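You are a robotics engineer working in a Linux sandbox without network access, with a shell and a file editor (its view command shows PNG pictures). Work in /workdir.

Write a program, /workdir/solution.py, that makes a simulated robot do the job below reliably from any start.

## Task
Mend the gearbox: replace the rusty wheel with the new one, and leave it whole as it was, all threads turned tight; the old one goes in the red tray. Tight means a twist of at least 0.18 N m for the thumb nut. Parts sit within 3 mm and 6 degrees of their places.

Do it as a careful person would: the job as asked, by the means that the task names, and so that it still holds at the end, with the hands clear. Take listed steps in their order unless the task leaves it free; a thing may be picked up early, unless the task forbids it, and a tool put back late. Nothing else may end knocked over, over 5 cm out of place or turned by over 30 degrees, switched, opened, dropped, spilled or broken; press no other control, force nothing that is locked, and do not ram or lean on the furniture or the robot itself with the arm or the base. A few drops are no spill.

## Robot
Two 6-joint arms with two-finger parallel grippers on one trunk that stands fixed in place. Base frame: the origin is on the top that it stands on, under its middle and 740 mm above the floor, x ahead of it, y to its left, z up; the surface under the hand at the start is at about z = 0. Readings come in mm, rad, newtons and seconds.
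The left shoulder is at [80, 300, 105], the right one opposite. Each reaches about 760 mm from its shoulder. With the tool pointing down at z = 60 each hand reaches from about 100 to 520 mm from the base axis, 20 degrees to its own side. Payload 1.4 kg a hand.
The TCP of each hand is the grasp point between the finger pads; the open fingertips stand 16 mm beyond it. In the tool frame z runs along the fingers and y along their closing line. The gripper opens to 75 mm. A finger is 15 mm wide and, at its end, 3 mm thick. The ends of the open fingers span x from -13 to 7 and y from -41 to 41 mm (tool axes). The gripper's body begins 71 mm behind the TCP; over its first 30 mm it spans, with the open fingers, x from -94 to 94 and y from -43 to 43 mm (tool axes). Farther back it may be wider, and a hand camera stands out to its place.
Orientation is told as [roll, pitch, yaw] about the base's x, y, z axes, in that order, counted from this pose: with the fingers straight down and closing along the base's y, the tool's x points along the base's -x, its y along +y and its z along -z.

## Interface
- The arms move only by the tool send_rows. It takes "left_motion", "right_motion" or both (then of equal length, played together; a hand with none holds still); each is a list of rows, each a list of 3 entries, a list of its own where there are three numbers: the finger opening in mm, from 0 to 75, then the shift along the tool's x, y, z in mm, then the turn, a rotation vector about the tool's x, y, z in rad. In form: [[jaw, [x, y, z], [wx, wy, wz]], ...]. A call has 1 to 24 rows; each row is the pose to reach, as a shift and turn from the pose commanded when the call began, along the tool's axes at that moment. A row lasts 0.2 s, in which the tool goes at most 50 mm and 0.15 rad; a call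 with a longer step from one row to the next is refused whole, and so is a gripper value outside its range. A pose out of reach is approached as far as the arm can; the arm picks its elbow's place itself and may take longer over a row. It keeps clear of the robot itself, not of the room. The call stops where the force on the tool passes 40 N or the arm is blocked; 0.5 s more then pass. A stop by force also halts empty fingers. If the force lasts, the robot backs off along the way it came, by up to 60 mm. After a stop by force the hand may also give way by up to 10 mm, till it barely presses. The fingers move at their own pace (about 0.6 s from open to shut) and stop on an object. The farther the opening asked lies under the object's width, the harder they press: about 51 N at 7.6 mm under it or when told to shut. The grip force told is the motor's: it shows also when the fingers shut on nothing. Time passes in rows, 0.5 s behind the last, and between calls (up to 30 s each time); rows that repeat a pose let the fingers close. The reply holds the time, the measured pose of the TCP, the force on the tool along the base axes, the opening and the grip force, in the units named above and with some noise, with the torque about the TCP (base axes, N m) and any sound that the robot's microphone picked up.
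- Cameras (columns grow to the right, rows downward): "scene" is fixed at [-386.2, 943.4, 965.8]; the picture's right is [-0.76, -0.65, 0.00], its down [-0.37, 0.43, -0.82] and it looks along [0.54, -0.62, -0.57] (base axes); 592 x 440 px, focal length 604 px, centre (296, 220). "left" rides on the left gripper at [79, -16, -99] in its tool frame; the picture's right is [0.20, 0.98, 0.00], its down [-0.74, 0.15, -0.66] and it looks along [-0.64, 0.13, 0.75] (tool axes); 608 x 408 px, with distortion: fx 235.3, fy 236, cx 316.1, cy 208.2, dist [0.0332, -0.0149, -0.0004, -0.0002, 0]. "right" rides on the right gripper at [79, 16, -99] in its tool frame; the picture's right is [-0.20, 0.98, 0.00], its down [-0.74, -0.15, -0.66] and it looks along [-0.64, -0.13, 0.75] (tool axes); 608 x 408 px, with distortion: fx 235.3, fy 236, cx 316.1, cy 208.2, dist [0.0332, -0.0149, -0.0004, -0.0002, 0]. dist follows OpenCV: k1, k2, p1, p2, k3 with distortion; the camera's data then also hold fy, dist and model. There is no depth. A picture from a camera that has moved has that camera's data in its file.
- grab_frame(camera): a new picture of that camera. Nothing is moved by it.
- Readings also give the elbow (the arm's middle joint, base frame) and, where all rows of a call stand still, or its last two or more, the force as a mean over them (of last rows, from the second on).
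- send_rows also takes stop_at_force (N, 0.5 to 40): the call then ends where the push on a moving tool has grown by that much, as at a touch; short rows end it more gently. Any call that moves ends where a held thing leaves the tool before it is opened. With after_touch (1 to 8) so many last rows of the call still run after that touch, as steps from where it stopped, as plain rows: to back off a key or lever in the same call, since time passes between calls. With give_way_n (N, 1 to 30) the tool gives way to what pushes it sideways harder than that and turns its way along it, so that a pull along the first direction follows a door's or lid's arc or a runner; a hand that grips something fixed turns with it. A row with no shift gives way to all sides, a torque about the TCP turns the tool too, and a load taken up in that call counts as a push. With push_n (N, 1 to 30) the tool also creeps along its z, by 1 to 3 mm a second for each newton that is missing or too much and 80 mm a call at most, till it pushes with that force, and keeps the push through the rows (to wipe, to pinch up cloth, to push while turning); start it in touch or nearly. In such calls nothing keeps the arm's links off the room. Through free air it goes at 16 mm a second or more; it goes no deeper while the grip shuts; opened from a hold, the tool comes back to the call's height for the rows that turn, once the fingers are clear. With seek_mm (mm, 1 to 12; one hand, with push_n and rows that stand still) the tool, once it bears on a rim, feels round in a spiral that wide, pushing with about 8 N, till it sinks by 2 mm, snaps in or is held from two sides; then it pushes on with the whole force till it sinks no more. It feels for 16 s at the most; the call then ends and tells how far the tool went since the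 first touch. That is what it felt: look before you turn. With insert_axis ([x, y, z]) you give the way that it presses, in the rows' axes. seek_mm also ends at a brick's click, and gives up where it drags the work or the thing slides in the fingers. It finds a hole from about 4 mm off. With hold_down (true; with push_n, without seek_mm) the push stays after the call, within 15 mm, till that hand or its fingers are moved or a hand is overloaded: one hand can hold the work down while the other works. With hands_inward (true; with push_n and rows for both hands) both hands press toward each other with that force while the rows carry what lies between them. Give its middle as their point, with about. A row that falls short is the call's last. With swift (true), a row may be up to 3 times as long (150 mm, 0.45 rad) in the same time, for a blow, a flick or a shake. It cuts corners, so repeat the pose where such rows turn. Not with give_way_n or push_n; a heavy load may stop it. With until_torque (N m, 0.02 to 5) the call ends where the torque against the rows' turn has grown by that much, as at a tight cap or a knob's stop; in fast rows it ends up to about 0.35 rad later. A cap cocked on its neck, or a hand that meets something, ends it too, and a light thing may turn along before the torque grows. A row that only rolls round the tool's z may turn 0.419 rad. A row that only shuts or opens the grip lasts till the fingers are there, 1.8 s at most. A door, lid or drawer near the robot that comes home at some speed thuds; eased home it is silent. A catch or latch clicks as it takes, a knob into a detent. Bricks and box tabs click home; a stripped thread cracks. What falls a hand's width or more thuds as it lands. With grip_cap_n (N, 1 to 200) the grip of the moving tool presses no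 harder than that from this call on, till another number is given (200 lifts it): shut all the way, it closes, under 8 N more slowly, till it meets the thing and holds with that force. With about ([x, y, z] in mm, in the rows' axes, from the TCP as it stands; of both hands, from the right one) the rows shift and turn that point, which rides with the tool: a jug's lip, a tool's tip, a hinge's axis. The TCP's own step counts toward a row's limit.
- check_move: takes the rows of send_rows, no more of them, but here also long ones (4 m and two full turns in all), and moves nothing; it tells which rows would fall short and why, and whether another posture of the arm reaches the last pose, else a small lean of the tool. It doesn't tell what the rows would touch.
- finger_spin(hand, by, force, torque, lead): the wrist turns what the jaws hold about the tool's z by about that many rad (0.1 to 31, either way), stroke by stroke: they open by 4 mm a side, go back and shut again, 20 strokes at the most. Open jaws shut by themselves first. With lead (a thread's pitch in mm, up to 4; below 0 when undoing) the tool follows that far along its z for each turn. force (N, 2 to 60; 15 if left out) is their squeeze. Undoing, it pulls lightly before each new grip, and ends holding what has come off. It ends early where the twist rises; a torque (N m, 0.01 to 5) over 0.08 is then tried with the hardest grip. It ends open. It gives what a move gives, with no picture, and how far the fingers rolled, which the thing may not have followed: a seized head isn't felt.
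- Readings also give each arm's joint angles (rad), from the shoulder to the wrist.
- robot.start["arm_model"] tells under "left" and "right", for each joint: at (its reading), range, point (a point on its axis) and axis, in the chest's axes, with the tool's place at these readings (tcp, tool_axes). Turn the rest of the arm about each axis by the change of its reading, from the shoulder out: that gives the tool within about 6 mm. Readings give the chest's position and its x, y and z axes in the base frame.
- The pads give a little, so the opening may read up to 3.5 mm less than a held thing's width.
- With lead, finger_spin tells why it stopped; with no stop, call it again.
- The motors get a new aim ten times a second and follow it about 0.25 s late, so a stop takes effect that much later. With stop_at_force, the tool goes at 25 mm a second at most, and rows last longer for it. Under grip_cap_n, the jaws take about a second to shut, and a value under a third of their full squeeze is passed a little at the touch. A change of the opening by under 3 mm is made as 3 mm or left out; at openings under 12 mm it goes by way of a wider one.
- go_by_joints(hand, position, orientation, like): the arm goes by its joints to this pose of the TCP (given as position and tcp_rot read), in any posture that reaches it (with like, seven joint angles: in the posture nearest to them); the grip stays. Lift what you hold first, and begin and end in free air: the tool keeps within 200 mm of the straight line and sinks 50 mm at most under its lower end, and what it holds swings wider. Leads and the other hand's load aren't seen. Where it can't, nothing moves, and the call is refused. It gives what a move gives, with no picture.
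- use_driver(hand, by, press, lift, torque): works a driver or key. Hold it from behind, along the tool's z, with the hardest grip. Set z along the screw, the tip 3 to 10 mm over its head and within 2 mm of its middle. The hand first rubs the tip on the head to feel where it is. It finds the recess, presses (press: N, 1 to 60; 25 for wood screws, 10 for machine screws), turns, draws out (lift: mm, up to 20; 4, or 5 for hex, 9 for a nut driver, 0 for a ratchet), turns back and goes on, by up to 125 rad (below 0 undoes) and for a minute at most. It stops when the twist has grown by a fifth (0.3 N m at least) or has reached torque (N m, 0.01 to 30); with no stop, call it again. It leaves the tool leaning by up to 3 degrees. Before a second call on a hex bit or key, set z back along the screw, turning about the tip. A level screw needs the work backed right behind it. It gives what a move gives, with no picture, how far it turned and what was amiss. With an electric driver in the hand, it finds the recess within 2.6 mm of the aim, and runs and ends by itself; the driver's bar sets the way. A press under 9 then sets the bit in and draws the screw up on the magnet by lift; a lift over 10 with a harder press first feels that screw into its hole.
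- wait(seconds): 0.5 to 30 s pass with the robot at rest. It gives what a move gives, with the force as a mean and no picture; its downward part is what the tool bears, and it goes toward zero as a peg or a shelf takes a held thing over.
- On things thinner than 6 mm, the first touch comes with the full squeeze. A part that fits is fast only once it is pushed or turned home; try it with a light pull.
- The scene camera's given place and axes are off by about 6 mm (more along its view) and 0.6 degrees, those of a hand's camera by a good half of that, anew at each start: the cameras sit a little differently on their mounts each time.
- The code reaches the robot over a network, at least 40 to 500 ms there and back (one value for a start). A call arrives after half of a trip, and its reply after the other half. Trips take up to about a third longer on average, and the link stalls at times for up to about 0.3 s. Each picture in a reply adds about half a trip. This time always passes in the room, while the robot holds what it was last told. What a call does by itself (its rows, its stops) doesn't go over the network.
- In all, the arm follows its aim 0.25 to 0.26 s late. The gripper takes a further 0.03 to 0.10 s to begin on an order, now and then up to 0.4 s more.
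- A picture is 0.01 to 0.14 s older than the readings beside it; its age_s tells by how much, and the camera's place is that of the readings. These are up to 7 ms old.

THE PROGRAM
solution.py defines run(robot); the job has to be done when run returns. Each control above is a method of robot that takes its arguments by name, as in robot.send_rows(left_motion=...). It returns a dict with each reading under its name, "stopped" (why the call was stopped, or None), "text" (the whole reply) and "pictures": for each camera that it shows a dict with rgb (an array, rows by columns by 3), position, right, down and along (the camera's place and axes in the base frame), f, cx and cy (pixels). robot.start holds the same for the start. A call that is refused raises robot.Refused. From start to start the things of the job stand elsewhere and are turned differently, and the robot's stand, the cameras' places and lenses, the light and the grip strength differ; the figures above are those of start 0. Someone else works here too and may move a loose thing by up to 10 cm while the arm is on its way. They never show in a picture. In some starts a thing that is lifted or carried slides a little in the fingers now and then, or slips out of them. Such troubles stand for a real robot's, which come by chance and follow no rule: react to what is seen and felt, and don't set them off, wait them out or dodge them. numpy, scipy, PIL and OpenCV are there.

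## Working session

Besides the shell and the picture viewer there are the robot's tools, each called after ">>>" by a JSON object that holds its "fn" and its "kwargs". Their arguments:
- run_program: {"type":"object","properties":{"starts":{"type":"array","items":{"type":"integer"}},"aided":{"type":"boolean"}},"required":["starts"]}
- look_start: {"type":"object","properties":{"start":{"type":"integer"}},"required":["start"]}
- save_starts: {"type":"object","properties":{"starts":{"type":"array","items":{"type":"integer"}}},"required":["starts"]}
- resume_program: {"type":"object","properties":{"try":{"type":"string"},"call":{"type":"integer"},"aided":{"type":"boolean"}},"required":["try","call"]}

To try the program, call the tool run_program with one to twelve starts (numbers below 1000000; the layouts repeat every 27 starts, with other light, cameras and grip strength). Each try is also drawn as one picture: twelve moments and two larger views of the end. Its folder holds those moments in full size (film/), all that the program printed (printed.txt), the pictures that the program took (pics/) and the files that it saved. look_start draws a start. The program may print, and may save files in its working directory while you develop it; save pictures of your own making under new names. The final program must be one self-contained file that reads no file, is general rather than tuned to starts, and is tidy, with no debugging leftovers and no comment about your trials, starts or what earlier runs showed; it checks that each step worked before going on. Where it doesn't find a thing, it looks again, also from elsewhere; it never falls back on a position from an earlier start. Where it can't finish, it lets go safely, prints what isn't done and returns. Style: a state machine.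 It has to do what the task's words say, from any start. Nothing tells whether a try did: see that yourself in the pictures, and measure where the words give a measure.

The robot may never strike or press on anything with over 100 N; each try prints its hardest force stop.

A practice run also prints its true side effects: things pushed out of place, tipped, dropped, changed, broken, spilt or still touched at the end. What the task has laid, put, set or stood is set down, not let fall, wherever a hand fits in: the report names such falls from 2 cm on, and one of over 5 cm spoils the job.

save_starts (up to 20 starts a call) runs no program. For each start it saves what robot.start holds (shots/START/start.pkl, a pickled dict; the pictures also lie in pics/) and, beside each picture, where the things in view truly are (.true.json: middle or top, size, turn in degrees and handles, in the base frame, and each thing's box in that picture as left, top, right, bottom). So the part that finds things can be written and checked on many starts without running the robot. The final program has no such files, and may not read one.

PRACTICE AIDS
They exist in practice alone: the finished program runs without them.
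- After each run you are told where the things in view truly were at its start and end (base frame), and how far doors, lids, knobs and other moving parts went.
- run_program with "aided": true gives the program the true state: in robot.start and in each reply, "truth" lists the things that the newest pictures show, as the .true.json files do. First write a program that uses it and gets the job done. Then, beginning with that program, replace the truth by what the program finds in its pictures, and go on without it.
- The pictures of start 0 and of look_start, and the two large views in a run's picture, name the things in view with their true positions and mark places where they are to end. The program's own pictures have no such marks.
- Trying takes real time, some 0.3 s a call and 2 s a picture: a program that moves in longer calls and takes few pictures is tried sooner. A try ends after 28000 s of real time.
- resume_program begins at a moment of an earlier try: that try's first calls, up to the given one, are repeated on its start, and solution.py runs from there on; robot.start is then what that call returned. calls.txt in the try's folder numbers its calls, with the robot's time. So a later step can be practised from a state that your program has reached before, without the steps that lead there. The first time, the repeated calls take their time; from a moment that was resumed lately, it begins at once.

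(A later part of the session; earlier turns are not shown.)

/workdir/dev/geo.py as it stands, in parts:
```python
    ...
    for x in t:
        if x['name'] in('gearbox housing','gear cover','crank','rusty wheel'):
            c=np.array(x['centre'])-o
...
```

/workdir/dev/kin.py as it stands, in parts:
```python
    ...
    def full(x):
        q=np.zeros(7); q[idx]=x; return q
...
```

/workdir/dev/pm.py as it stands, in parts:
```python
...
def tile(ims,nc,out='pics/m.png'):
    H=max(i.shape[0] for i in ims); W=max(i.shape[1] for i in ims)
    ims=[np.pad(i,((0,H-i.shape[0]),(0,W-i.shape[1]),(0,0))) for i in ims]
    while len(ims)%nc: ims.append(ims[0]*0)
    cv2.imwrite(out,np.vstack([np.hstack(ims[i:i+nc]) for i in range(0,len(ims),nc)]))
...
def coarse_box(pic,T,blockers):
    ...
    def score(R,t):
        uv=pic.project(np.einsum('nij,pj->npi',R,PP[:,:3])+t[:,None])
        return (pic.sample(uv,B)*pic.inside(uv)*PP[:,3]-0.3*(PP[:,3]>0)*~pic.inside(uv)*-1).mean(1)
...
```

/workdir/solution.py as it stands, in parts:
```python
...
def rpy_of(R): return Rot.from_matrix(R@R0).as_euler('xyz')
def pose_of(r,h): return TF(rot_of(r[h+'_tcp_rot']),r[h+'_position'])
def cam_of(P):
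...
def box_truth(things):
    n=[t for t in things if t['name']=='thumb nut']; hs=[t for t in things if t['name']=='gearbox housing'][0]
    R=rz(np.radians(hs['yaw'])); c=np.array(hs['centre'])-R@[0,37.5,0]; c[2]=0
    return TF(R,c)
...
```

```bash
cd /workdir; cat $(ls -d runs/* | tail -1)/printed.txt | head -46
```

```text
0 cmd [0. 0. 0.] got [0.8 0.2 2.9] qerr [-5. -5. -9.  8. -4. -0.] F [0.2, -0.6, 1.7]  
w cmd [0. 0. 0.] got [0.7 0.3 2.8] qerr [-5. -5. -9.  8. -4. -0.] F [0.7, -0.6, 0.7]  
x cmd [0.8 0.  0. ] got [ 1.1 -0.1  1.7] qerr [-4. -3. -5.  4. -4.  1.] F [1.0, 0.0, 0.3]  
x cmd [1.6 0.  0. ] got [1.3 0.3 1.1] qerr [-3. -3. -2.  4. -4.  1.] F [-1.1, 0.9, 0.9]  
x cmd [2.4 0.  0. ] got [1.2 0.5 0.7] qerr [-1. -3.  1.  4. -4.  3.] F [-1.3, 0.0, 0.8]  
x cmd [3.2 0.  0. ] got [ 1.4  0.2 -0.3] qerr [ 0. -1.  3.  3. -4.  4.] F [-0.7, 1.1, -0.2]  
x cmd [4. 0. 0.] got [1.9 0.6 0. ] qerr [-0. -3.  4.  2. -4.  3.] F [-0.8, -0.4, 0.4]  
x cmd [3.2 0.  0. ] got [ 1.5 -0.1  0.1] qerr [ 3. -0.  1.  4. -4.  1.] F [-0.2, 0.1, -0.9]  
x cmd [2.4 0.  0. ] got [1.8 0.1 0. ] qerr [-0.  2. -1.  3. -4. -0.] F [-0.4, -0.7, 1.2]  
x cmd [1.6 0.  0. ] got [1.6 0.2 0.2] qerr [-2.  4. -4.  4. -4. -2.] F [1.2, -0.6, 0.2]  
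x cmd [0.8 0.  0. ] got [1.7 0.2 0.1] qerr [-4.  7. -7.  4. -4. -4.] F [0.7, -0.1, 0.2]  
x cmd [0. 0. 0.] got [ 0.6  0.1 -0.3] qerr [-3.  6. -5.  3. -4. -4.] F [2.4, -0.7, 0.5]  
x cmd [-0.8  0.   0. ] got [ 0.6  0.1 -0.3] qerr [-5.  9. -8.  3. -4. -6.] F [1.6, -0.6, 0.5]  
x cmd [-1.6  0.   0. ] got [-0.6  0.4 -0.4] qerr [-5.  6. -5.  4. -4. -4.] F [1.8, -0.6, -0.2]  
x cmd [-0.8  0.   0. ] got [-0.6  0.2 -0.5] qerr [-3.  5. -3.  3. -4. -2.] F [1.5, 0.4, 0.4]  
x cmd [0. 0. 0.] got [-0.3  0.5 -0.7] qerr [-3.  2. -0.  1. -4. -0.] F [-0.5, -0.6, 1.1]  
y cmd [0.  0.8 0. ] got [-0.4  0.4 -0.6] qerr [-1.  4. -2.  1. -4.  2.] F [0.2, 0.4, -0.8]  
y cmd [0.  1.6 0. ] got [-0.3  0.9 -0.5] qerr [-1.  6. -4.  3. -4.  2.] F [-0.2, 0.1, 0.0]  
y cmd [0.  2.4 0. ] got [ 0.   1.2 -0.4] qerr [ 2.  8. -6.  4. -4.  3.] F [0.7, -1.3, -0.4]  
y cmd [0.  3.2 0. ] got [ 0.8  2.2 -0.2] qerr [-1.  8. -8.  4. -4.  0.] F [0.5, -0.8, -0.3]  
y cmd [0. 4. 0.] got [ 0.3  3.3 -0.4] qerr [-1.  6. -4.  2. -4.  1.] F [1.0, -1.9, 1.6]  
y cmd [0.  3.2 0. ] got [ 0.   3.1 -0.4] qerr [-1.  4. -5.  2. -4.  0.] F [0.4, -0.9, -0.8]  
y cmd [0.  2.4 0. ] got [-0.3  2.1 -0.7] qerr [ 1.  3. -3.  2. -4. -2.] F [-0.5, -0.1, 0.3]  
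y cmd [0.  1.6 0. ] got [-0.6  2.1 -0.6] qerr [-2.  3. -1.  3. -4. -3.] F [-1.1, 2.8, -0.7]  
y cmd [0.  0.8 0. ] got [-0.4  2.2 -0.6] qerr [-4. -1.  1.  1. -4. -5.] F [0.0, -0.2, -1.4]  
y cmd [0. 0. 0.] got [-0.6  1.2 -0.2] qerr [-5. -1.  2.  1. -4. -4.] F [-1.6, 1.5, -0.1]  
y cmd [ 0.  -0.8  0. ] got [-0.5  1.2 -0.2] qerr [-8. -2.  4.  1. -4. -7.] F [-1.1, 0.6, -0.5]  
y cmd [ 0.  -1.6  0. ] got [-0.1  0.1  0.6] qerr [-6. -4.  2.  3. -4. -7.] F [-0.8, 1.0, 0.4]  
y cmd [ 0.  -0.8  0. ] got [ 0.1 -0.1  0.3] qerr [-4. -0. -0.  1. -4. -5.] F [1.1, 0.3, 1.4]  
y cmd [0. 0. 0.] got [0.1 0.3 0.4] qerr [-3.  1. -2.  1. -4. -2.] F [-1.0, -0.2, -0.4]  
z cmd [0.  0.  0.8] got [-0.1  0.5  0.7] qerr [-3. -0.  0.  1. -4. -2.] F [-0.4, 1.0, -1.3]  
z cmd [0.  0.  1.6] got [-0.1  0.4  0.6] qerr [-3.  3.  3. -2. -4. -2.] F [-0.4, 0.3, -0.3]  
z cmd [0.  0.  2.4] got [-0.3  0.6  1.8] qerr [-3.  3.  0.  1. -4. -2.] F [0.0, 1.1, -0.3]  
z cmd [0.  0.  3.2] got [0.  0.4 2.2] qerr [-3.  4.  1. -2. -4. -2.] F [-0.7, 0.8, -0.9]  
z cmd [0. 0. 4.] got [-0.5  0.   3. ] qerr [-1.  3.  0. -1. -4. -0.] F [-1.0, 1.7, -0.8]  
z cmd [0.  0.  3.2] got [-0.2  0.2  2.9] qerr [-1.  2. -2.  2. -4. -0.] F [0.9, 0.4, -0.8]  
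z cmd [0.  0.  2.4] got [0.  0.1 2.8] qerr [-1.  3. -5.  4. -4. -0.] F [-0.9, 0.9, 0.0]  
z cmd [0.  0.  1.6] got [ 0.3 -0.2  2.5] qerr [-3.  1. -6.  5. -4. -0.] F [0.9, -1.0, -0.1]  
z cmd [0.  0.  0.8] got [0.2 0.1 1.7] qerr [-3.  2. -5.  3. -4. -0.] F [0.2, -0.2, 1.2]  
z cmd [0. 0. 0.] got [0.3 0.2 0.9] qerr [-3.  1. -5.  3. -4. -0.] F [0.4, 0.1, 0.7]  
z cmd [ 0.   0.  -0.8] got [0.4 0.2 0.4] qerr [-3.  1. -7.  4. -4. -0.] F [1.4, 0.3, 0.9]  
z cmd [ 0.   0.  -1.6] got [0.4 0.2 0.4] qerr [-3. -0. -9.  8. -4. -0.] F [0.8, 0.1, 0.9]  
z cmd [ 0.   0.  -0.8] got [0.4 0.2 0.4] qerr [-3.  1. -7.  4. -4. -0.] F [-0.7, -0.2, 1.6]  
z cmd [0. 0. 0.] got [0.2 0.4 0.5] qerr [-3.  1. -4.  3. -4. -0.] F [-0.2, 0.1, 0.1]  
low cmd [  0.   0. -40.] got [  1.   -0.8 -36.7] qerr [ -1.  -4. -12.  12.  -4.  -2.] F [0.0, 0.8, 0.8]  
STOP left t 48.5 pos [260.2 170.3  16. ] err [ 0.2  0.3 26. ] rerr [-0.16  0.02  0.06] F [-0.3, -0.1, 0.9] M [0.05, 0.07, -0.01] jaw 0.0 33.7 stop stopped in row 8 (left hand): the force on the tool changed by as much as was asked; the commanded pose now lies on the row's line, as far along as the tool got stopped in row 8 (left hand): the force on the tool changed by as much as was asked; the commanded pose now lies on the row's line, as far along as the tool got
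```

```bash
mkdir -p /workdir/src; cd /workdir; cat > src/10_geom.py <<'E'
"""Swap the rusty wheel of the gearbox for the new one.

Lengths are mm, angles rad, poses 4x4 matrices. The gearbox's frame lies on the table midway
between its two studs, x along them, y toward its handle. Every part has a frame of its own
at the middle of its underside.
"""
import cv2
import numpy as np
from scipy.optimize import least_squares
from scipy.spatial.transform import Rotation

# ---------------------------------------------------------------- geometry

UP = np.array([0.0, 0.0, 1.0])
DOWN = np.diag([-1.0, 1.0, -1.0])


def rodrigues(w):
    return cv2.Rodrigues(np.asarray(w, float))[0]


def rotvec(R):
    return Rotation.from_matrix(R).as_rotvec()


def rot_z(angle):
    return rodrigues(UP * angle)


def frame(R=np.eye(3), p=(0, 0, 0)):
    T = np.eye(4)
    T[:3, :3], T[:3, 3] = R, p
    return T


def flat(x, y, z=0.0, yaw=0.0):
    return frame(rot_z(yaw), (x, y, z))


def inverse(T):
    return frame(T[:3, :3].T, -T[:3, :3].T @ T[:3, 3])


def apply(T, points):
    return np.asarray(points, float) @ T[:3, :3].T + T[:3, 3]


def shifted(T, shift):
    return frame(T[:3, :3], T[:3, 3] + shift)


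def raised(T, height):
    return shifted(T, UP * height)


def turned(T, w, about):
    R = rodrigues(w)
    return frame(R, about - R @ about) @ T


def gap(A, B):
    """Shift and turn, along the outer axes, that take pose A to pose B."""
    return np.r_[B[:3, 3] - A[:3, 3], rotvec(B[:3, :3] @ A[:3, :3].T)]


def nudged(T, step):
    return frame(rodrigues(step[3:]) @ T[:3, :3], T[:3, 3] + step[:3])


def norm(v):
    return np.linalg.norm(v, axis=-1)


def unit(v):
    return v / np.maximum(norm(v), 1e-9)[..., None]


def wrap(angle, period=2 * np.pi):
    return (angle + period / 2) % period - period / 2


def yaw_of(T):
    return np.arctan2(T[1, 0] - T[0, 1], T[0, 0] + T[1, 1])


def tilt_of(T):
    return np.arccos(np.clip(T[2, 2], -1, 1))


def proper(R):
    u, _, vt = np.linalg.svd(R)
    return u @ vt


E
cat > src/20_shape.py <<'E'
# ---------------------------------------------------------------- shapes

def circle(radius, centre=(0, 0), n=24, phase=0.0):
    a = np.arange(n) * 2 * np.pi / n + phase
    return np.c_[centre[0] + radius * np.cos(a), centre[1] + radius * np.sin(a)]


def rect(x0, x1, y0, y1):
    return np.array([[x0, y0], [x1, y0], [x1, y1], [x0, y1]], float)


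def rounded(corners, radius, n=4):
    corners, out = np.asarray(corners, float), []
    for a, b, c in zip(np.roll(corners, 1, 0), corners, np.roll(corners, -1, 0)):
        first = np.arctan2(*(b - a)[::-1])
        bend = (np.arctan2(*(c - b)[::-1]) - first) % (2 * np.pi)
        half = first + bend / 2
        middle = b + radius / np.cos(bend / 2) * np.array([-np.sin(half), np.cos(half)])
        out += [middle + radius * np.array([np.sin(t), -np.cos(t)])
                for t in first + bend * np.linspace(0, 1, n)]
    return np.array(out)


class Shape:
    """Points along a thing's edges, and the convex solids that it is made of."""

    def __init__(self):
        self.rows, self.solids, self.cache = [], [], np.zeros((0, 14))

    @property
    def table(self):
        """One row a point: place, tangent, the normals of both faces, is it a crease, weight."""
        if len(self.cache) != len(self.rows):
            self.cache = np.array(self.rows)
        return self.cache

    def edge(self, a, b, face1, face2, weight, step, crease=False):
        if weight > 0:
            n = max(1, int(norm(b - a) / step + 0.513))
            rest = np.r_[unit(b - a), face1, face2, crease or face1 @ face2 < 0.8, weight]
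            self.rows += [np.r_[a + t * (b - a), rest] for t in (np.arange(n) + 0.5) / n]

    def loft(self, rings, weights=None, sides=1.0, step=3.0):
        """Adds the solid between convex outlines, given with their heights from below."""
        V = [np.c_[outline, np.full(len(outline), float(z))] for outline, z in rings]
        n = len(V[0])
        walls = [unit(np.cross(np.roll(a, -1, 0) - a, b - a)) for a, b in zip(V, V[1:])]
        for a, b, f in zip(V, V[1:], walls):
            self.solids.append((np.vstack([f, UP, -UP]), np.r_[(f * a).sum(1), b[0, 2], -a[0, 2]]))
            for i in range(n):
                self.edge(a[i], b[i], f[i - 1], f[i], sides, min(step, 3.0))
        faces = [np.tile(-UP, (n, 1))] + walls + [np.tile(UP, (n, 1))]
        for k, a in enumerate(V):
            for i in range(n):
                self.edge(a[i], a[(i + 1) % n], faces[k][i], faces[k + 1][i],
                          1.0 if weights is None else weights[k], step)
        return self

    def prism(self, outline, z0, z1, foot=1.0, top=1.0, **options):
        return self.loft([(outline, z0), (outline, z1)], (foot, top), **options)

    def block(self, outline, z0, z1):
        return self.prism(outline, z0, z1, foot=0, top=0, sides=0)

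    def mark(self, outline, z, weight=1.0, step=3.0, face=UP):
        V = np.c_[outline, np.full(len(outline), float(z))]
        for a, b in zip(V, np.roll(V, -1, 0)):
            self.edge(a, b, face, face, weight, step, True)
        return self

    def facing(self, eye):
        t = self.table
        view = unit(eye - t[:, :3])
        f1, f2 = (view * t[:, 6:9]).sum(1), (view * t[:, 9:12]).sum(1)
        return (f1 * f2 < 0) | ((t[:, 12] > 0) & (np.minimum(f1, f2) > 0))

    def hides(self, points, eye, grow):
        hidden = np.zeros(len(points), bool)
        for A, b in self.solids:
            d0, d1 = points @ A.T - b - grow, A @ eye - b - grow
            t = d0 / np.where(d0 == d1, 1e-9, d0 - d1)
            enter = np.where((d0 > 0) & (d1 <= 0), t, 0).max(1)
            leave = np.where((d0 <= 0) & (d1 > 0), t, 1).min(1)
            hidden |= (leave > enter) & ~((d0 > 0) & (d1 > 0)).any(1)
        return hidden

    def distance(self, points):
        """At most the distance of each point from the shape; below zero inside it."""
        return np.min([(points @ A.T - b).max(-1) for A, b in self.solids], 0)


E
cat > src/30_parts.py <<'E'
# ---------------------------------------------------------------- the gearbox and its parts

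def housing_shape():
    s = Shape()
    s.prism(rect(-119.5, 119.5, -74.4, 74.4), 0, 10.6, foot=0.5, step=4)
    s.mark(rect(-55.3, 55.3, -65.3, -46.9), 10.6, step=4)
    s.prism(rounded(rect(-89.8, 89.8, -33.8, 33.8), 13), 10.6, 27.0, foot=0.3, step=4)
    s.prism(rect(-12.7, 12.7, 33.8, 149.8), 18, 23.3, foot=0, step=4)
    s.prism(rect(-33.1, 33.1, 49.1, 66.8), 23.3, 27.6, foot=0)
    for x in (-25.1, 25.1):
        s.prism(circle(5.6, (x, 58), 12), 27.6, 31.1, foot=0)
    return s


def cover_shape():
    s = Shape()
    outline = [(-90.1, -15.3), (-35.3, -38.2), (-7.3, -38.2), (90.1, -16.5), (90.1, 22), (-90.1, 22)]
    s.prism(rounded(outline, 7.3, 3), 0, 3.9, foot=0.5, step=4)
    s.prism(circle(8.9, (-21.2, -26), 16), 3.9, 19.4)
    s.prism(circle(4, (-21.2, -26), 12), 19.4, 21.7, foot=0)
    return s


def nut_shape():
    return Shape().prism(circle(14.65), 0, 17).mark(circle(4.2, n=12), 17)


def crank_shape():
    s = Shape()
    s.prism(circle(13), 0, 23.5)
    s.prism(rect(-7, 7, 8, 103.3), 17, 23.3, foot=0.3)
    s.loft([(circle(r, (0, 97)), z) for r, z in ((7, 29), (15, 37.6), (15, 49.4), (11, 53.6))], (0, 1, 1, 1))
    return s


def wheel_shape():
    s = Shape()
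    s.block(circle(24), 0, 10)
    s.prism(circle(10.4), 10, 32)
    return s


E
cat > src/40_vision.py <<'E'
# ---------------------------------------------------------------- pictures

class Picture:
    """A picture, its lens, and the pose of its camera."""

    def __init__(self, data):
        rgb = np.asarray(data["rgb"])
        self.height, self.width = rgb.shape[:2]
        self.focal = np.array([data["f"], data.get("fy", data["f"])], float)
        self.centre = np.array([data["cx"], data["cy"]]) - 0.5
        self.lens = np.array(data.get("dist", np.zeros(5)), float)
        self.image = cv2.GaussianBlur(rgb.astype(np.float32), (0, 0), 0.6)
        axes = np.array([data["right"], data["down"], data["along"]], float).T
        self.camera = frame(proper(axes), data["position"])
        self.free_rows = self.height
        self.own = []

    def pixels(self, points):
        """Pixels of points given in the camera's frame."""
        x = points[..., :2] / np.maximum(points[..., 2:], 1.0)
        r = np.minimum((x * x).sum(-1, keepdims=True), 3.0)
        k1, k2, p1, p2 = self.lens[:4]
        bent = x * (1 + k1 * r + k2 * r * r) + 2 * x[..., :1] * x[..., 1:] * [p1, p2] + (r + 2 * x * x) * [p2, p1]
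        return bent * self.focal + self.centre

    def project(self, points):
        return self.pixels(apply(inverse(self.camera), points))

    def on_level(self, uv, z):
        """Where the rays of these pixels meet the level z; far off if they don't."""
        uv = np.asarray(uv, float)
        ray = 100 * np.concatenate([(uv - self.centre) / self.focal, np.ones(uv.shape[:-1] + (1,))], -1)
        for _ in range(4):
            ray[..., :2] += (uv - self.pixels(ray)) / self.focal * 100
        ray = ray @ self.camera[:3, :3].T
        return self.camera[:3, 3] + ray * (z - self.camera[2, 3]) / np.minimum(ray[..., 2:], -1.0)

    def holds(self, uv, margin=3):
        return ((uv > margin).all(-1) & (uv[..., 0] < self.width - 1 - margin)
                & (uv[..., 1] < self.free_rows - 1 - margin))

    def sample(self, uv, image=None):
        uv = uv.astype(np.float32)
        return cv2.remap(self.image if image is None else image, uv[..., 0], uv[..., 1],
                         cv2.INTER_LINEAR, borderMode=cv2.BORDER_REPLICATE)

    def outline(self, points, tangents):
        """Pixels of edge points in the camera's frame, and the edges' normals in the picture."""
        uv = self.pixels(points)
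        t = unit(self.pixels(points + 0.1 * tangents) - uv)
        return uv, np.stack([t[..., 1], -t[..., 0]], -1)

    def edges(self, uv, normal, reach, keep=3):
        """Offsets along the normals and strengths of the best few edges near each pixel."""
        steps = np.arange(-reach - 1, reach + 1.01, 0.5)
        line = uv[:, None] + steps[:, None] * normal[:, None]
        along = (normal[:, ::-1] * [-1, 1])[:, None]
        profile = sum(self.sample(line + k * along) for k in (-1, 0, 1)) / 3
        slope = np.sqrt(((profile[:, 2:] - profile[:, :-2]) ** 2).mean(-1)) * self.holds(line[:, 1:-1], 0)
        a, b, c = slope[:, :-2], slope[:, 1:-1], slope[:, 2:]
        peak = np.where((b > a) & (b >= c), b, 0)
        place = steps[2:-2] + np.clip(0.25 * (c - a) / np.maximum(2 * b - a - c, 1e-6), -0.5, 0.5)
        best = np.argsort(-peak, 1)[:, :keep]
        return np.take_along_axis(place, best, 1), np.take_along_axis(peak, best, 1)

    def sees(self, points, others=()):
        """Which points of the base frame are in the picture and behind none of the (shape, pose) pairs."""
        local = apply(inverse(self.camera), points)
        seen = self.holds(self.pixels(local)) & (local[:, 2] > 20)
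        for shape, pose in [*self.own, *others]:
            back = inverse(pose)
            seen[seen] = ~shape.hides(apply(back, points[seen]), apply(back, self.camera[:3, 3]), 0.3)
        return seen

    def visible(self, shape, pose, others=()):
        """The rows of a shape's table that show in the picture."""
        eye = apply(inverse(pose), self.camera[:3, 3])
        rows = shape.table[shape.facing(eye)]
        rows = rows[self.sees(apply(pose, rows[:, :3]), others)]
        return rows[~shape.hides(rows[:, :3], eye, -0.3)]


FINE = ((4, 2.0), (3, 1.1), (2, 0.7))
WIDE = ((9, 4.5), (6, 3.0)) + FINE


def nearest_edges(places, strengths, guess, width):
    weight = strengths / (strengths + 6) * (strengths > 2) * np.exp(-0.5 * ((places - guess[:, None]) / width) ** 2)
    best = weight.argmax(1)[:, None]
    return np.take_along_axis(places, best, 1)[:, 0], np.take_along_axis(weight, best, 1)[:, 0]


def align(picture, rows_at, pose, slack, stages=FINE, prior=None):
    """Moves a pose till the edges that rows_at(pose) lists lie on the picture's edges.

    slack says how far the pose may stray from the prior (shift and turn in the prior's own axes).
    Returns the pose and the share of the edges that were found.
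    """
    prior = pose if prior is None else prior
    stiff = np.diag(1 / np.array(slack, float) ** 2)
    to_camera, share = inverse(picture.camera), 0.0
    axes = to_camera[:3, :3] @ prior[:3, :3]
    for reach, width in stages:
        rows = rows_at(pose)
        if len(rows) < 12:
            return pose, 0.0
        seen = to_camera @ pose
        uv, normal = picture.outline(apply(seen, rows[:, :3]), rows[:, 3:6] @ seen[:3, :3].T)
        places, strengths = picture.edges(uv, normal, reach)
        for _ in range(5):
            seen = to_camera @ pose
            points = apply(seen, rows[:, :3])
            now = picture.pixels(points)
            off = ((now - uv) * normal).sum(1)
            place, weight = nearest_edges(places, strengths, off, width)
            weight = weight * rows[:, 13]
            pull = np.stack([((picture.pixels(points + 0.01 * e) - now) * normal).sum(1) * 100 for e in np.eye(3)], 1)
            J = np.c_[pull @ axes, np.cross(points - seen[:3, 3], pull) @ axes]
            strayed = (gap(prior, pose).reshape(2, 3) @ prior[:3, :3]).ravel()
            step = np.linalg.solve(J.T @ (J * weight[:, None]) + stiff,
                                   J.T @ (weight * (place - off)) - stiff @ strayed)
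            pose = nudged(pose, (step.reshape(2, 3) @ prior[:3, :3].T).ravel())
        share = weight.sum() / rows[:, 13].sum()
    return pose, share


def scatter(score, pose, spread, seed, count=1200, rounds=7):
    """Cross-entropy search about a pose for the best score(rotations, places)."""
    random, spread = np.random.default_rng(seed), np.array(spread, float)
    mean, cov = np.zeros(6), np.diag(spread ** 2)
    for _ in range(rounds):
        X = random.multivariate_normal(mean, cov, count)
        value = score(pose[:3, :3] @ Rotation.from_rotvec(X[:, 3:]).as_matrix(), apply(pose, X[:, :3]))
        best = X[np.argsort(0.002 * ((X / spread) ** 2).sum(1) - value)[:count // 25]]
        mean, cov = best.mean(0), 0.85 * np.cov(best.T) + 0.15 * cov
    return pose @ frame(rodrigues(mean[3:]), mean[:3])


def blueness(picture):
    red, blue = picture.image[..., 0], picture.image[..., 2]
    return cv2.GaussianBlur(np.clip(((blue - red) / (blue + red + 10) - 0.04) / 0.1, 0, 1), (0, 0), 1.5)


def plate_probes():
    """Points of the gearbox's frame, with +1 where its blue plate shows and -1 where it doesn't."""
    out = []
    for grow, sign in ((-4, 1), (-11, 1), (5, -1), (13, -1)):
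        p = Shape().mark(rect(-120 - grow, 120 + grow, -75 - grow, 75 + grow), 10, step=16).table[:, :3]
        handle = (p[:, 1] > 40) & (abs(p[:, 0]) < 36)
        label = (p[:, 1] < 0) & (p[:, 1] > -68) & (abs(p[:, 0]) < 58)
        p = p[~((handle | label) & (sign > 0))]
        out.append(np.c_[p, np.full(len(p), sign)])
    inner = Shape().mark(rect(-50, 50, -61, -52), 10, step=10).mark(rect(-84, 84, -28, 28), 27, step=14)
    inner.mark(rect(-28, 28, 54, 62), 27, step=10)
    return np.vstack(out + [np.c_[inner.table[:, :3], -np.ones(len(inner.rows))]])


def plate_guesses(picture, near=None):
    """Rough poses of the gearbox, from the blue of its plate."""
    blue, probes, to_camera = blueness(picture), plate_probes(), inverse(picture.camera)

    def score(R, p):
        uv = picture.pixels(apply(to_camera, np.einsum("nij,pj->npi", R, probes[:, :3]) + p[:, None]))
        seen = picture.holds(uv)
        return (np.where(seen, picture.sample(uv, blue), 0.35) * probes[:, 3]).mean(1)

    starts = [] if near is None else [near]
    count, labels, stats, _ = cv2.connectedComponentsWithStats((blue[:picture.free_rows] > 0.5).astype(np.uint8))
    for label in 1 + np.argsort(-stats[1:, cv2.CC_STAT_AREA])[:3]:
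        ground = picture.on_level(np.argwhere(labels == label)[::5, ::-1], 10)[:, :2]
        (x, y), size, _ = cv2.minAreaRect(ground.astype(np.float32))
        if stats[label, cv2.CC_STAT_AREA] > 300 and 110 < max(size) < 420:
            grid = np.stack(np.meshgrid(*[np.arange(-60, 61, 12)] * 2, np.arange(0, 6.28, 0.1309)), -1).reshape(-1, 3)
            value = score(Rotation.from_euler("z", grid[:, 2]).as_matrix(), (grid + [x, y, 0]) * [1, 1, 0])
            dx, dy, yaw = grid[value.argmax()]
            starts += [flat(x + dx, y + dy, 0, yaw), flat(x + dx, y + dy, 0, yaw + np.pi)]
    for seed in (0, 1):
        for start in starts:
            yield scatter(score, start, [14, 14, 10, 0.06, 0.06, 0.07], seed)


E
cat > src/50_arm.py <<'E'
# ---------------------------------------------------------------- arms

class Trouble(Exception):
    """A step did not work."""


# The hand camera in the left tool's frame, and the outline that the left hand's fingers show it
# (side, then corners with the fingers shut). The right hand is their mirror image.
CAMERA = frame(proper(np.array([[0.2030, -0.7385, -0.6430], [0.9792, 0.1532, 0.1332], [0.0, -0.6567, 0.7541]])),
               (79.0, -16.35, -99.1))
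FINGER_OUTLINE = (
    (-1, [(5.87, -24.71, -53.04), (6.09, -16.62, -34.23), (6.01, -7.04, -11.36), (5.74, -4.63, 2.72),
          (5.81, -2.18, 16.06), (3.74, -0.09, 18.61), (-5.07, 0.41, 16.49), (-18.12, 0.43, 1.17),
          (-54.31, -2.08, -39.07)]),
    (1, [(-42.81, 2.23, -25.54), (-18.03, 0.63, 1.99), (-5.31, 0.6, 15.91), (5.09, 0.58, 15.82),
         (6.01, 2.99, 15.7), (5.66, 5.62, 2.95), (6.0, 7.8, -11.27), (5.74, 23.5, -48.02), (4.42, 24.84, -59.47)]))
FINGER_SECTIONS = ((-70, -75, 25), (-52, -62, 25), (-11, -31, 8), (16, -6, 3.2))   # z, far x, thickness
FINGER_NEAR, FINGERTIP, OPEN = 6.2, 16.0, 75.0
GRIPPER_ROW = 292   # the gripper's body fills a hand's picture from here down


def finger_shape(opening):
    s = Shape()
    for side in (-1, 1):
        s.loft([(rect(far - 1, FINGER_NEAR + 0.7, *sorted([side * opening / 2, side * (opening / 2 + thick + 1)])), z + 0.7)
                for z, far, thick in FINGER_SECTIONS], (0, 0, 0, 0), 0)
    return s.block(rect(-70, 42, -70, 70), -130, -68)


class Chain:
    """An arm's kinematics."""

    def __init__(self, model, chest):
        self.used = [i for i, axis in enumerate(model["axis"]) if np.any(axis)]
        self.axes = unit(np.array(model["axis"], float)[self.used])
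        self.points = np.array(model["point"], float)[self.used] + chest
        self.at, self.range = np.array(model["at"])[self.used], np.array(model["range"])[self.used]
        self.tool = frame(proper(np.array(model["tool_axes"]).T), np.array(model["tcp"]) + chest)
        self.foot = self.points[0, :2]

    def solve(self, q):
        """The tool's pose and its Jacobian."""
        R, p, axes, points = np.eye(3), np.zeros(3), [], []
        for axis, point, angle in zip(self.axes, self.points, q - self.at):
            axes.append(R @ axis)
            points.append(R @ point + p)
            R = R @ rodrigues(axis * angle)
            p = points[-1] - R @ point
        T = frame(R, p) @ self.tool
        return T, np.vstack([np.cross(axes, T[:3, 3] - np.array(points)).T, np.array(axes).T])

    def pose(self, q):
        return self.solve(q)[0]

    def bearing(self, point):
        return np.arctan2(*(point[:2] - self.foot)[::-1])

    def joints(self, goal):
        """Joint angles for a pose, within their ranges or not; None if there are none."""
        q = np.array([self.bearing(goal[:3, 3]) * self.axes[0, 2], 0.3, 1.7, 1.1, 1.57, 0.0])
        T, J = self.solve(q)
        q[5] = gap(T, goal)[3:] @ J[3:, 5]
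        scale = np.array([1, 1, 1, 200, 200, 200.0])
        for _ in range(30):
            T, J = self.solve(q)
            error, J = gap(T, goal) * scale, J * scale[:, None]
            if norm(error) < 0.01:
                return q
            step = np.linalg.solve(J.T @ J + 10 * np.eye(6), J.T @ error)
            q = q + step * min(1, 0.4 / abs(step).max())
        return None

    def room(self, q):
        """How far the joints are from the nearest end of their ranges, or from a stretched elbow."""
        return min((q - self.range[:, 0]).min(), (self.range[:, 1] - q).min(), q[2] - 0.3)


class Hand:
    """One arm. Poses in and out are true ones; the motors' angles differ from them by offsets."""

    def __init__(self, link, side):
        self.link, self.side = link, side
        start = link.robot.start
        self.chain = Chain(link.models[side], np.array(start["chest position"]))
        self.mirror = np.diag([1.0, 1.0 if side == "left" else -1.0, 1.0])
        self.camera = frame(self.mirror @ CAMERA[:3, :3] @ np.diag([self.mirror[1, 1], 1, 1]), self.mirror @ CAMERA[:3, 3])
        self.offsets = np.zeros(6)
        self.aim = self.read_pose()
        self.jaw = min(self.opening, OPEN)

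    def reading(self, name):
        return self.link.last[f"{self.side}_{name}"]

    @property
    def opening(self):
        return self.reading("opening")

    def read_pose(self):
        return frame(Rotation.from_euler("xyz", self.reading("tcp_rot")).as_matrix() @ DOWN, self.reading("position"))

    def read_joints(self):
        q = np.array(self.reading("joint angles"))[self.chain.used]
        T, J = self.chain.solve(q)
        return q + 0.7 * np.linalg.solve(J, gap(T, self.read_pose()))

    def pose(self):
        return self.chain.pose(self.read_joints() + self.offsets)

    def motors(self, pose):
        q = self.chain.joints(pose)
        return None if q is None else q - self.offsets

    def room(self, pose):
        q = self.motors(pose)
        return -1.0 if q is None else self.chain.room(q)

    def play(self, aims, jaw=None, **options):
        """Sends the motors through these poses. Returns False if the arm stopped short."""
        self.jaw = self.jaw if jaw is None else jaw
        for i in range(0, len(aims), 24):
            steps = [inverse(self.aim) @ aim for aim in aims[i:i + 24]]
            rows = [[float(self.jaw), step[:3, 3].tolist(), rotvec(step[:3, :3]).tolist()] for step in steps]
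            reply = self.link.call("send_rows", **{f"{self.side}_motion": rows}, **options)
            self.aim = self.aim @ steps[-1]
            if reply["stopped"] or "out of reach" in reply["text"]:
                self.aim = self.read_pose()
                return False
        return True

    def glide(self, aim, pace=25.0, rest=1, **options):
        """Straight to a pose of the motors."""
        way = gap(self.aim, aim)
        n = int(np.ceil(max(norm(way[:3]) / pace, norm(way[3:]) / 0.12, 1e-3)))
        return self.play([nudged(self.aim, way * min(1, i / n)) for i in range(1, n + rest + 1)], **options)

    def aim_for(self, pose):
        q = self.motors(pose)
        if q is None:
            raise Trouble(f"the {self.side} hand can't reach")
        return self.chain.pose(np.clip(q, self.chain.range[:, 0] + 0.012, self.chain.range[:, 1] - 0.012))

    def move(self, pose, **options):
        return self.glide(self.aim_for(pose), **options)

    def shift(self, step, **options):
        """Moves by a shift from where the motors aim, and so keeps what friction and load take off."""
        now = self.pose()
        return self.glide(nudged(self.aim, gap(self.aim_for(now), self.aim_for(shifted(now, step)))), **options)

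    def swing(self, pose, pace=30.0, **options):
        """To a pose by the joints, which keeps the whole way in reach."""
        q0, q1 = self.read_joints(), self.chain.joints(self.aim_for(pose))
        for n in range(1, 200):
            aims = [self.chain.pose(q0 + (q1 - q0) * i / n) for i in range(1, n + 1)]
            ways = np.array([gap(a, b) for a, b in zip([self.aim] + aims, aims)])
            if norm(ways[n > 1:, :3]).max() < pace and norm(ways[n > 1:, 3:]).max() < 0.13:
                break
        return self.play(aims + aims[-1:], **options)

    def settle(self, pose, within=0.6, depth=None, tries=8):
        """Works against the joints' friction till the hand is at the pose."""
        goal, boost, before = self.aim_for(pose), 1.0, None
        for _ in range(tries):
            error = gap(self.chain.pose(self.read_joints()), goal)
            if norm(error[:2]) < within and abs(error[2]) < (depth or 1.5 * within) and norm(error[3:]) < 0.016:
                return True
            stuck = before is not None and norm(error[:3] - before) < 0.35 * norm(before)
            boost, before = min(boost * 1.5, 2.0) if stuck else 0.85, error[:3]
            step = np.r_[error[:3] * min(boost, max(1.0, 1.6 / norm(error[:3]))), 0.6 * error[3:]]
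            if norm(gap(goal, nudged(self.aim, step))[:3]) > 22 or not self.glide(nudged(self.aim, step), rest=0):
                break
        return False

    def grip(self, jaw, **options):
        return self.play([self.aim] * 2, jaw, **options)

    def look(self):
        picture = Picture(self.link.call("grab_frame", camera=self.side)["pictures"][self.side])
        picture.free_rows = GRIPPER_ROW
        self.place_camera(picture)
        return picture

    def place_camera(self, picture):
        tool = self.pose()
        picture.camera, picture.own = tool @ self.camera, [(finger_shape(self.opening), tool)]

    def calibrate(self):
        """Finds how the camera sits on the hand, from the outline of the open fingers."""
        picture, outline = self.look(), Shape()
        for side, corners in FINGER_OUTLINE:
            V = (np.array(corners) + [0, side * self.opening / 2, 0]) @ self.mirror
            for a, b in zip(V, V[1:]):
                outline.edge(a, b, UP, UP, 1.0, max(1.0, norm(b - a) / 10))
        picture.camera, rows = self.camera, outline.table
        points = apply(inverse(self.camera), rows[:, :3])
        _, outward = picture.outline(points, rows[:, 3:6] @ self.camera[:3, :3] * self.mirror[1, 1])
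        grid = np.stack(np.meshgrid(*[np.arange(-15, 15.1, 1.5)] * 3), -1).reshape(-1, 3)
        uv, light = picture.pixels(points + (grid @ self.camera[:3, :3])[:, None]), picture.image.max(-1) + 10
        contrast = np.log(picture.sample(uv + 2 * outward, light) / picture.sample(uv - 2 * outward, light))
        moved = frame(p=grid[np.clip(contrast, -0.5, 0.5).mean(1).argmax()])
        moved, share = align(picture, lambda _: rows, moved, [4, 4, 4, 0.006, 0.005, 0.005])
        if share > 0.5:
            self.camera = inverse(moved) @ self.camera
        return share > 0.5


class Link:
    """The robot and its newest readings."""

    def __init__(self, robot):
        self.robot, self.last, self.models = robot, dict(robot.start), robot.start["arm_model"]

    def call(self, name, **arguments):
        try:
            reply = getattr(self.robot, name)(**arguments)
        except self.robot.Refused as refusal:
            raise Trouble(f"{name} was refused: {refusal}") from refusal
        self.last.update(reply)
        return reply


E
cat > dev/dbg.py <<'E'
# ======== development hooks (not part of the final program)
import pickle, os, re, time
np.set_printoptions(precision=2,suppress=True,linewidth=220)
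def brief(r):
    t=' | '.join(l for l in r['text'].split('\n') if not any(l.startswith(k) for k in('left_','right_','chest','time','left joints allow','right joints allow','taken')))
    return t[:400]
_call=Link.call
class DBG: n=0; link=None; base=0; t0=time.time()
def call(self,name,**a):
    r=_call(self,name,**a); DBG.n+=1; DBG.link=self
    b=brief(r)
    if b: print(f'   [{DBG.n}] {name}: {b}')
    return r
Link.call=call
_look=Hand.look
def look(self):
    p=_look(self); L=self.link.last
    p.n=DBG.n; p.rgb=np.asarray(L['pictures'][self.side]['rgb'])
    pickle.dump(dict(data={k:v for k,v in L['pictures'][self.side].items()},side=self.side,tool=self.pose(),C=self.camera,opening=self.opening,q=self.read_joints(),truth=L.get('truth'),time=L['time'],extra=DBG.extra() if hasattr(DBG,'extra') else None),open(f'look_{DBG.n:04d}.pkl','wb'))
    return p
Hand.look=look
def state(h,tag=''):
    T=h.pose(); print(f'[{DBG.n}] {tag} {h.side} t={h.link.last["time"]} p={T[:3,3]} tilt={np.degrees(T[:2,2])} aim-read={h.aim[:3,3]-h.read_pose()[:3,3]} F={h.reading("force")} M={h.reading("moment")} jaw={h.opening} gf={h.reading("gripper_force")}')
def tr(name):
    return [(t.get('centre'),t.get('yaw'),t.get('tilt'),t.get('foot_top_z')) for t in DBG.link.last.get('truth',[]) if t['name']==name]
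E
cat > src/60_cell.py <<'E'
# ---------------------------------------------------------------- what the robot knows

class Part:
    def __init__(self, name, shape, seat):
        self.name, self.shape, self.seat = name, shape, seat
        self.mounted = None      # its pose in the gearbox's frame, while it is part of the gearbox
        self.lying = None        # its pose in the base frame, while it lies loose
        self.hand, self.held = None, None


class Cell:
    def __init__(self, robot):
        self.link = Link(robot)
        self.left, self.right = self.hands = [Hand(self.link, side) for side in ("left", "right")]
        self.housing, self.box, self.sightings = housing_shape(), None, []
        self.cover = Part("cover", cover_shape(), flat(0, 0, 42))
        self.nuts = [Part("nut", nut_shape(), flat(x, 0, 46)) for x in (-74, 74)]
        self.crank = Part("crank", crank_shape(), flat(21.3, 0, 49))
        self.old = Part("rusty wheel", wheel_shape(), flat(-21, 0, 28))
        self.parts = [self.cover, *self.nuts, self.crank, self.old]
        for part in self.parts:
            part.mounted = part.seat

    def pose_of(self, part):
        if part.hand:
            return part.hand.pose() @ part.held
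        return part.lying if part.mounted is None else self.box @ part.mounted

    def box_rows(self, picture, box):
        pieces = [(self.housing, np.eye(4))] + [(p.shape, p.mounted) for p in self.parts if p.mounted is not None]
        carried = [(p.shape, self.pose_of(p)) for p in self.parts if p.hand]
        out = []
        for i, (shape, at) in enumerate(pieces):
            rows = picture.visible(shape, box @ at, carried + [(s, box @ a) for s, a in pieces[:i] + pieces[i + 1:]])
            out.append(np.c_[apply(at, rows[:, :3]), rows[:, 3:6] @ at[:3, :3].T, rows[:, 6:]])
        return np.vstack(out)

    def find_box(self, picture):
        def fit(guess, stages):
            return align(picture, lambda box: self.box_rows(picture, box), guess, [15, 15, 15, 0.1, 0.1, 0.1], stages)
        best = (None, 0)
        if self.box is not None:
            best = fit(self.box, WIDE[1:])
        if best[1] < 0.45:
            for guess in plate_guesses(picture, self.box):
                best = max(best, fit(guess, WIDE), key=lambda found: found[1])
                if best[1] > 0.45:
                    break
        return best

    def sight_box(self, hand):
        picture = hand.look()
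        seen, share = self.find_box(picture)
        if share < 0.38:
            print('no box', share)
            return None
        relative = inverse(seen) @ hand.pose()
        if self.box is None:
            self.box = flat(*seen[:2, 3], 0, yaw_of(seen))
        self.sightings.append((hand, hand.read_joints(), relative))
        self.reckon(hand)
        hand.place_camera(picture)
        print(f'   sight {hand.side} share {share:.2f} moved', gap(seen, self.box)[:3], np.degrees(gap(seen, self.box)[3:]), 'box', self.box[:2, 3], np.degrees(yaw_of(self.box)).round(2))
        return picture

    def reckon(self, latest):
        """Joint offsets of both arms and the gearbox's place, from all sightings."""
        def offsets(box, hand, q, relative):
            return hand.chain.joints(box @ relative) - q
        x = np.array([*self.box[:2, 3], yaw_of(self.box)])
        H, g = np.zeros((15, 15)), np.zeros(15)
        H[3:, 3:] = np.eye(12) / 0.04 ** 2
        for hand, q, relative in self.sightings:
            tool = self.box @ relative
            e = offsets(self.box, hand, q, relative)
            J = np.zeros((6, 15))
            J[:, :3] = np.linalg.solve(hand.chain.solve(q + e)[1], np.array(
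                [[1, 0, 0, 0, 0, 0], [0, 1, 0, 0, 0, 0], [*np.cross(UP, tool[:3, 3] - self.box[:3, 3]), 0, 0, 1.0]]).T)
            k = 3 + 6 * self.hands.index(hand)
            J[:, k:k + 6] = -np.eye(6)
            H += J.T @ J / 0.008 ** 2
            g -= J.T @ e / 0.008 ** 2
        x = x + np.linalg.solve(H, g)[:3]
        self.box = flat(x[0], x[1], 0, x[2])
        for hand, q, relative in self.sightings:
            hand.offsets = offsets(self.box, hand, q, relative)


E
cat > dev/x1.py <<'E'
def tool(p,yaw,pitch=0): return frame(rot_z(yaw)@rodrigues([0,pitch,0])@DOWN,p)
def run(robot):
    c=Cell(robot); L,R=c.left,c.right
    DBG.extra=lambda: dict(box=c.box)
    for h,sg in((L,1),(R,-1)):
        print(h.calibrate(),h.camera[:3,3])
        h.swing(tool([260,190*sg,165],-sg*1.2,-.15)); c.sight_box(h)
    by=yaw_of(c.box)+np.pi/2
    def over(h,u,v,z,yaw=0,tol=1.):
        for k in range(2):
            T=tool(apply(c.box,[u,v,z]),by+yaw); h.move(T); h.settle(T,tol); c.sight_box(h)
        state(h,'over')
    def to(h,u,v,z,yaw=0,**k):
        T=tool(apply(c.box,[u,v,z]),by+yaw); h.move(T,pace=10); h.settle(T,**k); state(h,'at')
    def put(h,p,yaw,z,jaw,zc=110):
        h.swing(tool([*p,zc],yaw)); h.look(); h.move(tool([*p,z+8],yaw)); h.settle(tool([*p,z+6],yaw),1.5); state(h,'pre'); h.shift([0,0,-10],pace=3); state(h,'down'); h.look(); h.grip(jaw); h.look(); h.shift([0,0,25],pace=10); h.move(tool([*p,zc],yaw)); h.look()
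    # crank
    R.swing(tool(apply(c.box,[21,0,140]),by),jaw=45); c.sight_box(R); over(R,21.3,0,105); to(R,21.3,0,70)
    R.look(); R.grip(0); state(R,'grip'); R.look()
    R.shift([0,0,10],pace=3); state(R,'pull'); R.shift([0,0,30],pace=5); state(R,'pull'); R.look(); print(tr('crank'))
    c.crank.mounted=None
    put(R,[200,-330],by-0.5,21,45); print(tr('crank'))
    # nuts
    for h,n,p in((R,c.nuts[1],[190,-200]),(L,c.nuts[0],[190,200])):
        u=n.seat[0,3]
        h.swing(tool(apply(c.box,[u,0,120]),by),jaw=50); c.sight_box(h); over(h,u,0,90); to(h,u,0,65); h.look()
        r=c.link.call('finger_spin',hand=h.side,by=-31,force=30,lead=-1.25); state(h,'spin'); h.look(); print(tr('thumb nut'))
        h.aim=h.read_pose()
        break
E
cat > dev/mk.sh <<'E'
#!/bin/sh
cd /workdir; cat src/[1-6]*.py dev/dbg.py $1 > solution.py; python3 -m py_compile solution.py
E
chmod +x dev/mk.sh; dev/mk.sh dev/x1.py
```

```text
(no output)
```

>>> {"fn": "run_program", "kwargs": {"starts": [0], "aided": true}}

```text
start 0: the program ran to its end; ended at 126 s after 45 calls; force stops 0; side effects: none; picture: runs/009_start0/film.png
truly, at the start (base frame, mm): gearbox housing middle [251.0, -32.0, 29.0], turned -91.0 degrees; new wheel middle [442.0, 218.0, 17.0], turned 31.0 degrees; gear cover middle [205.0, -31.0, 53.0], turned -91.0 degrees; thumb nut middle [215.0, 43.0, 55.0], turned -91.0 degrees; thumb nut middle [212.0, -105.0, 55.0], turned -91.0 degrees; crank middle [263.0, -54.0, 76.0], turned -76.0 degrees; rusty wheel middle [214.0, -10.0, 45.0], turned -91.0 degrees; scrap top [333.0, -290.0, 4.0], turned -62.0 degrees; red tray middle [333.0, -290.0, 16.0], turned -62.0 degrees; green parts tray middle [340.0, 260.0, 6.0], turned -90.0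 degrees; opener leaflet middle [599.0, 339.0, 133.0], turned -91.0 degrees; yellow t-shirt middle [568.0, -33.0, 38.0], its own corners (two of the hem, then the upper outer ends) [[653.0, -44.0, 2.0], [563.0, -60.0, 2.0], [550.0, 67.0, 1.0], [625.0, -108.0, 2.0]], the middle of its top edge [479.0, 27.0, 1.0], 17% lying open
truly, at the end (base frame, mm): gearbox housing middle [251.0, -32.0, 29.0], turned -91.0 degrees; brass gear middle [213.0, -53.0, 46.0], turned -76.0 degrees; new wheel middle [442.0, 218.0, 17.0], turned 31.0 degrees; gear cover middle [205.0, -31.0, 53.0], turned -91.0 degrees; thumb nut middle [215.0, 43.0, 55.0], turned -91.0 degrees; thumb nut middle [212.0, -105.0, 56.0], turned 69.0 degrees; crank middle [243.0, -353.0, 19.0], turned -105.0 degrees; rusty wheel middle [214.0, -10.0, 45.0], turned -91.0 degrees; scrap top [333.0, -290.0, 4.0], turned -62.0 degrees; green parts tray middle [340.0, 260.0, 6.0], turned -90.0 degrees; red tray middle [333.0, -290.0, 16.0], turned -62.0 degrees; yellow t-shirt middle [568.0, -33.0, 38.0], its own corners (two of the hem, then the upper outer ends) [[653.0, -44.0, 2.0], [563.0, -60.0, 2.0], [550.0, 67.0, 1.0], [625.0, -108.0, 2.0]], the middle of its top edge [479.0, 27.0, 1.0], 17% lying open; opener leaflet middle [599.0, 339.0, 133.0], turned -91.0 degrees
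.65 moved [-3.74  0.37 -3.12] [-0.54 -1.93  3.76] box [213.85 -28.38] -91.12
   sight right share 0.61 moved [ 3.8  -3.72 -1.22] [-0.15  0.29  0.56] box [214.63 -32.48] -90.67
   sight right share 0.60 moved [ 0.36 -0.06  0.18] [-0.03 -0.07  0.19] box [214.97 -32.83] -90.59
   sight right share 0.60 moved [-0.16 -0.17 -0.05] [-0.03  0.07  0.13] box [215.16 -33.05] -90.54
[13] over right t=15.3 p=[215.17 -54.27 104.98] tilt=[ 0.05 -0.06] aim-read=[-0.29 -0.1   0.06] F=[0.7, -1.1, -0.2] M=[-0.02, -0.02, -0.03] jaw=45.1 gf=0.0
[15] at right t=18.2 p=[214.55 -53.93  69.79] tilt=[0.17 0.03] aim-read=[ 0.35 -1.25 -2.2 ] F=[-0.3, 0.7, 2.1] M=[-0.01, 0.05, 0.01] jaw=45.1 gf=0.0
[17] grip right t=19.7 p=[214.76 -53.7   69.22] tilt=[0.15 0.13] aim-read=[-0.05 -1.45 -1.7 ] F=[-1.7, -0.4, 0.2] M=[0.03, -0.06, -0.04] jaw=25.2 gf=51.5
[19] pull right t=21.6 p=[214.65 -54.54  71.2 ] tilt=[-0.32 -0.35] aim-read=[ 0.13 -0.67  6.31] F=[-1.0, -1.2, -4.6] M=[0.12, 0.05, -0.01] jaw=25.2 gf=50.9
   [20] send_rows: heard: pop
[20] pull right t=23.8 p=[214.74 -55.38 103.93] tilt=[-0.42 -0.57] aim-read=[0.07 0.16 3.63] F=[-0.1, -0.2, -1.4] M=[0.02, 0.01, -0.02] jaw=25.2 gf=51.1
[([263.0, -55.0, 110.0], -76.0, 1, [81.0, 138.0])]
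[24] pre right t=29.3 p=[ 200.25 -329.39   29.13] tilt=[-0.05 -0.29] aim-read=[-0.14 -0.71 -0.03] F=[1.2, -0.1, 0.9] M=[0.04, 0.06, 0.0] jaw=25.2 gf=50.9
[25] down right t=31.0 p=[ 200.13 -329.12   19.9 ] tilt=[-0.08 -0.23] aim-read=[-0.01 -0.92 -0.85] F=[-0.4, -0.6, 0.4] M=[0.02, 0.06, 0.04] jaw=25.2 gf=51.0
[([243.0, -353.0, 19.0], -105.0, 11, [-20.0, 58.0])]
   sight right share 0.63 moved [0.32 0.37 0.67] [ 0.28 -0.09 -0.18] box [215.12 -33.13] -90.54
   sight right share 0.64 moved [ 0.48 -0.54 -0.25] [-0.17 -0.01 -0.12] box [215.11 -33.12] -90.54
   sight right share 0.66 moved [-0.52  0.25 -0.1 ] [-0.03  0.    0.14] box [215.15 -33.12] -90.54
[38] over right t=42.6 p=[ 213.9  -106.72   89.21] tilt=[-0.2  -0.16] aim-read=[ 0.24 -0.22  0.73] F=[0.2, -0.9, -1.5] M=[-0.01, 0.02, -0.01] jaw=50.0 gf=0.1
[42] at right t=47.1 p=[ 214.55 -107.05   65.84] tilt=[-0.21 -0.17] aim-read=[ 0.39 -0.37 -0.57] F=[-4.2, -2.6, -2.5] M=[0.0, -0.05, -0.05] jaw=50.0 gf=0.0
   [44] finger_spin: fingers rolled: -2.845 | strokes: 5
[44] spin right t=125.2 p=[ 210.83 -106.89   65.27] tilt=[0.69 0.4 ] aim-read=[4.39 6.43 2.23] F=[0.4, -0.5, 0.3] M=[0.0, -0.01, -0.04] jaw=74.9 gf=0.0
[([215.0, 43.0, 55.0], -91.0, 0, [46.0, 64.0]), ([212.0, -105.0, 56.0], 69.0, 0, [47.0, 64.0])]
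```

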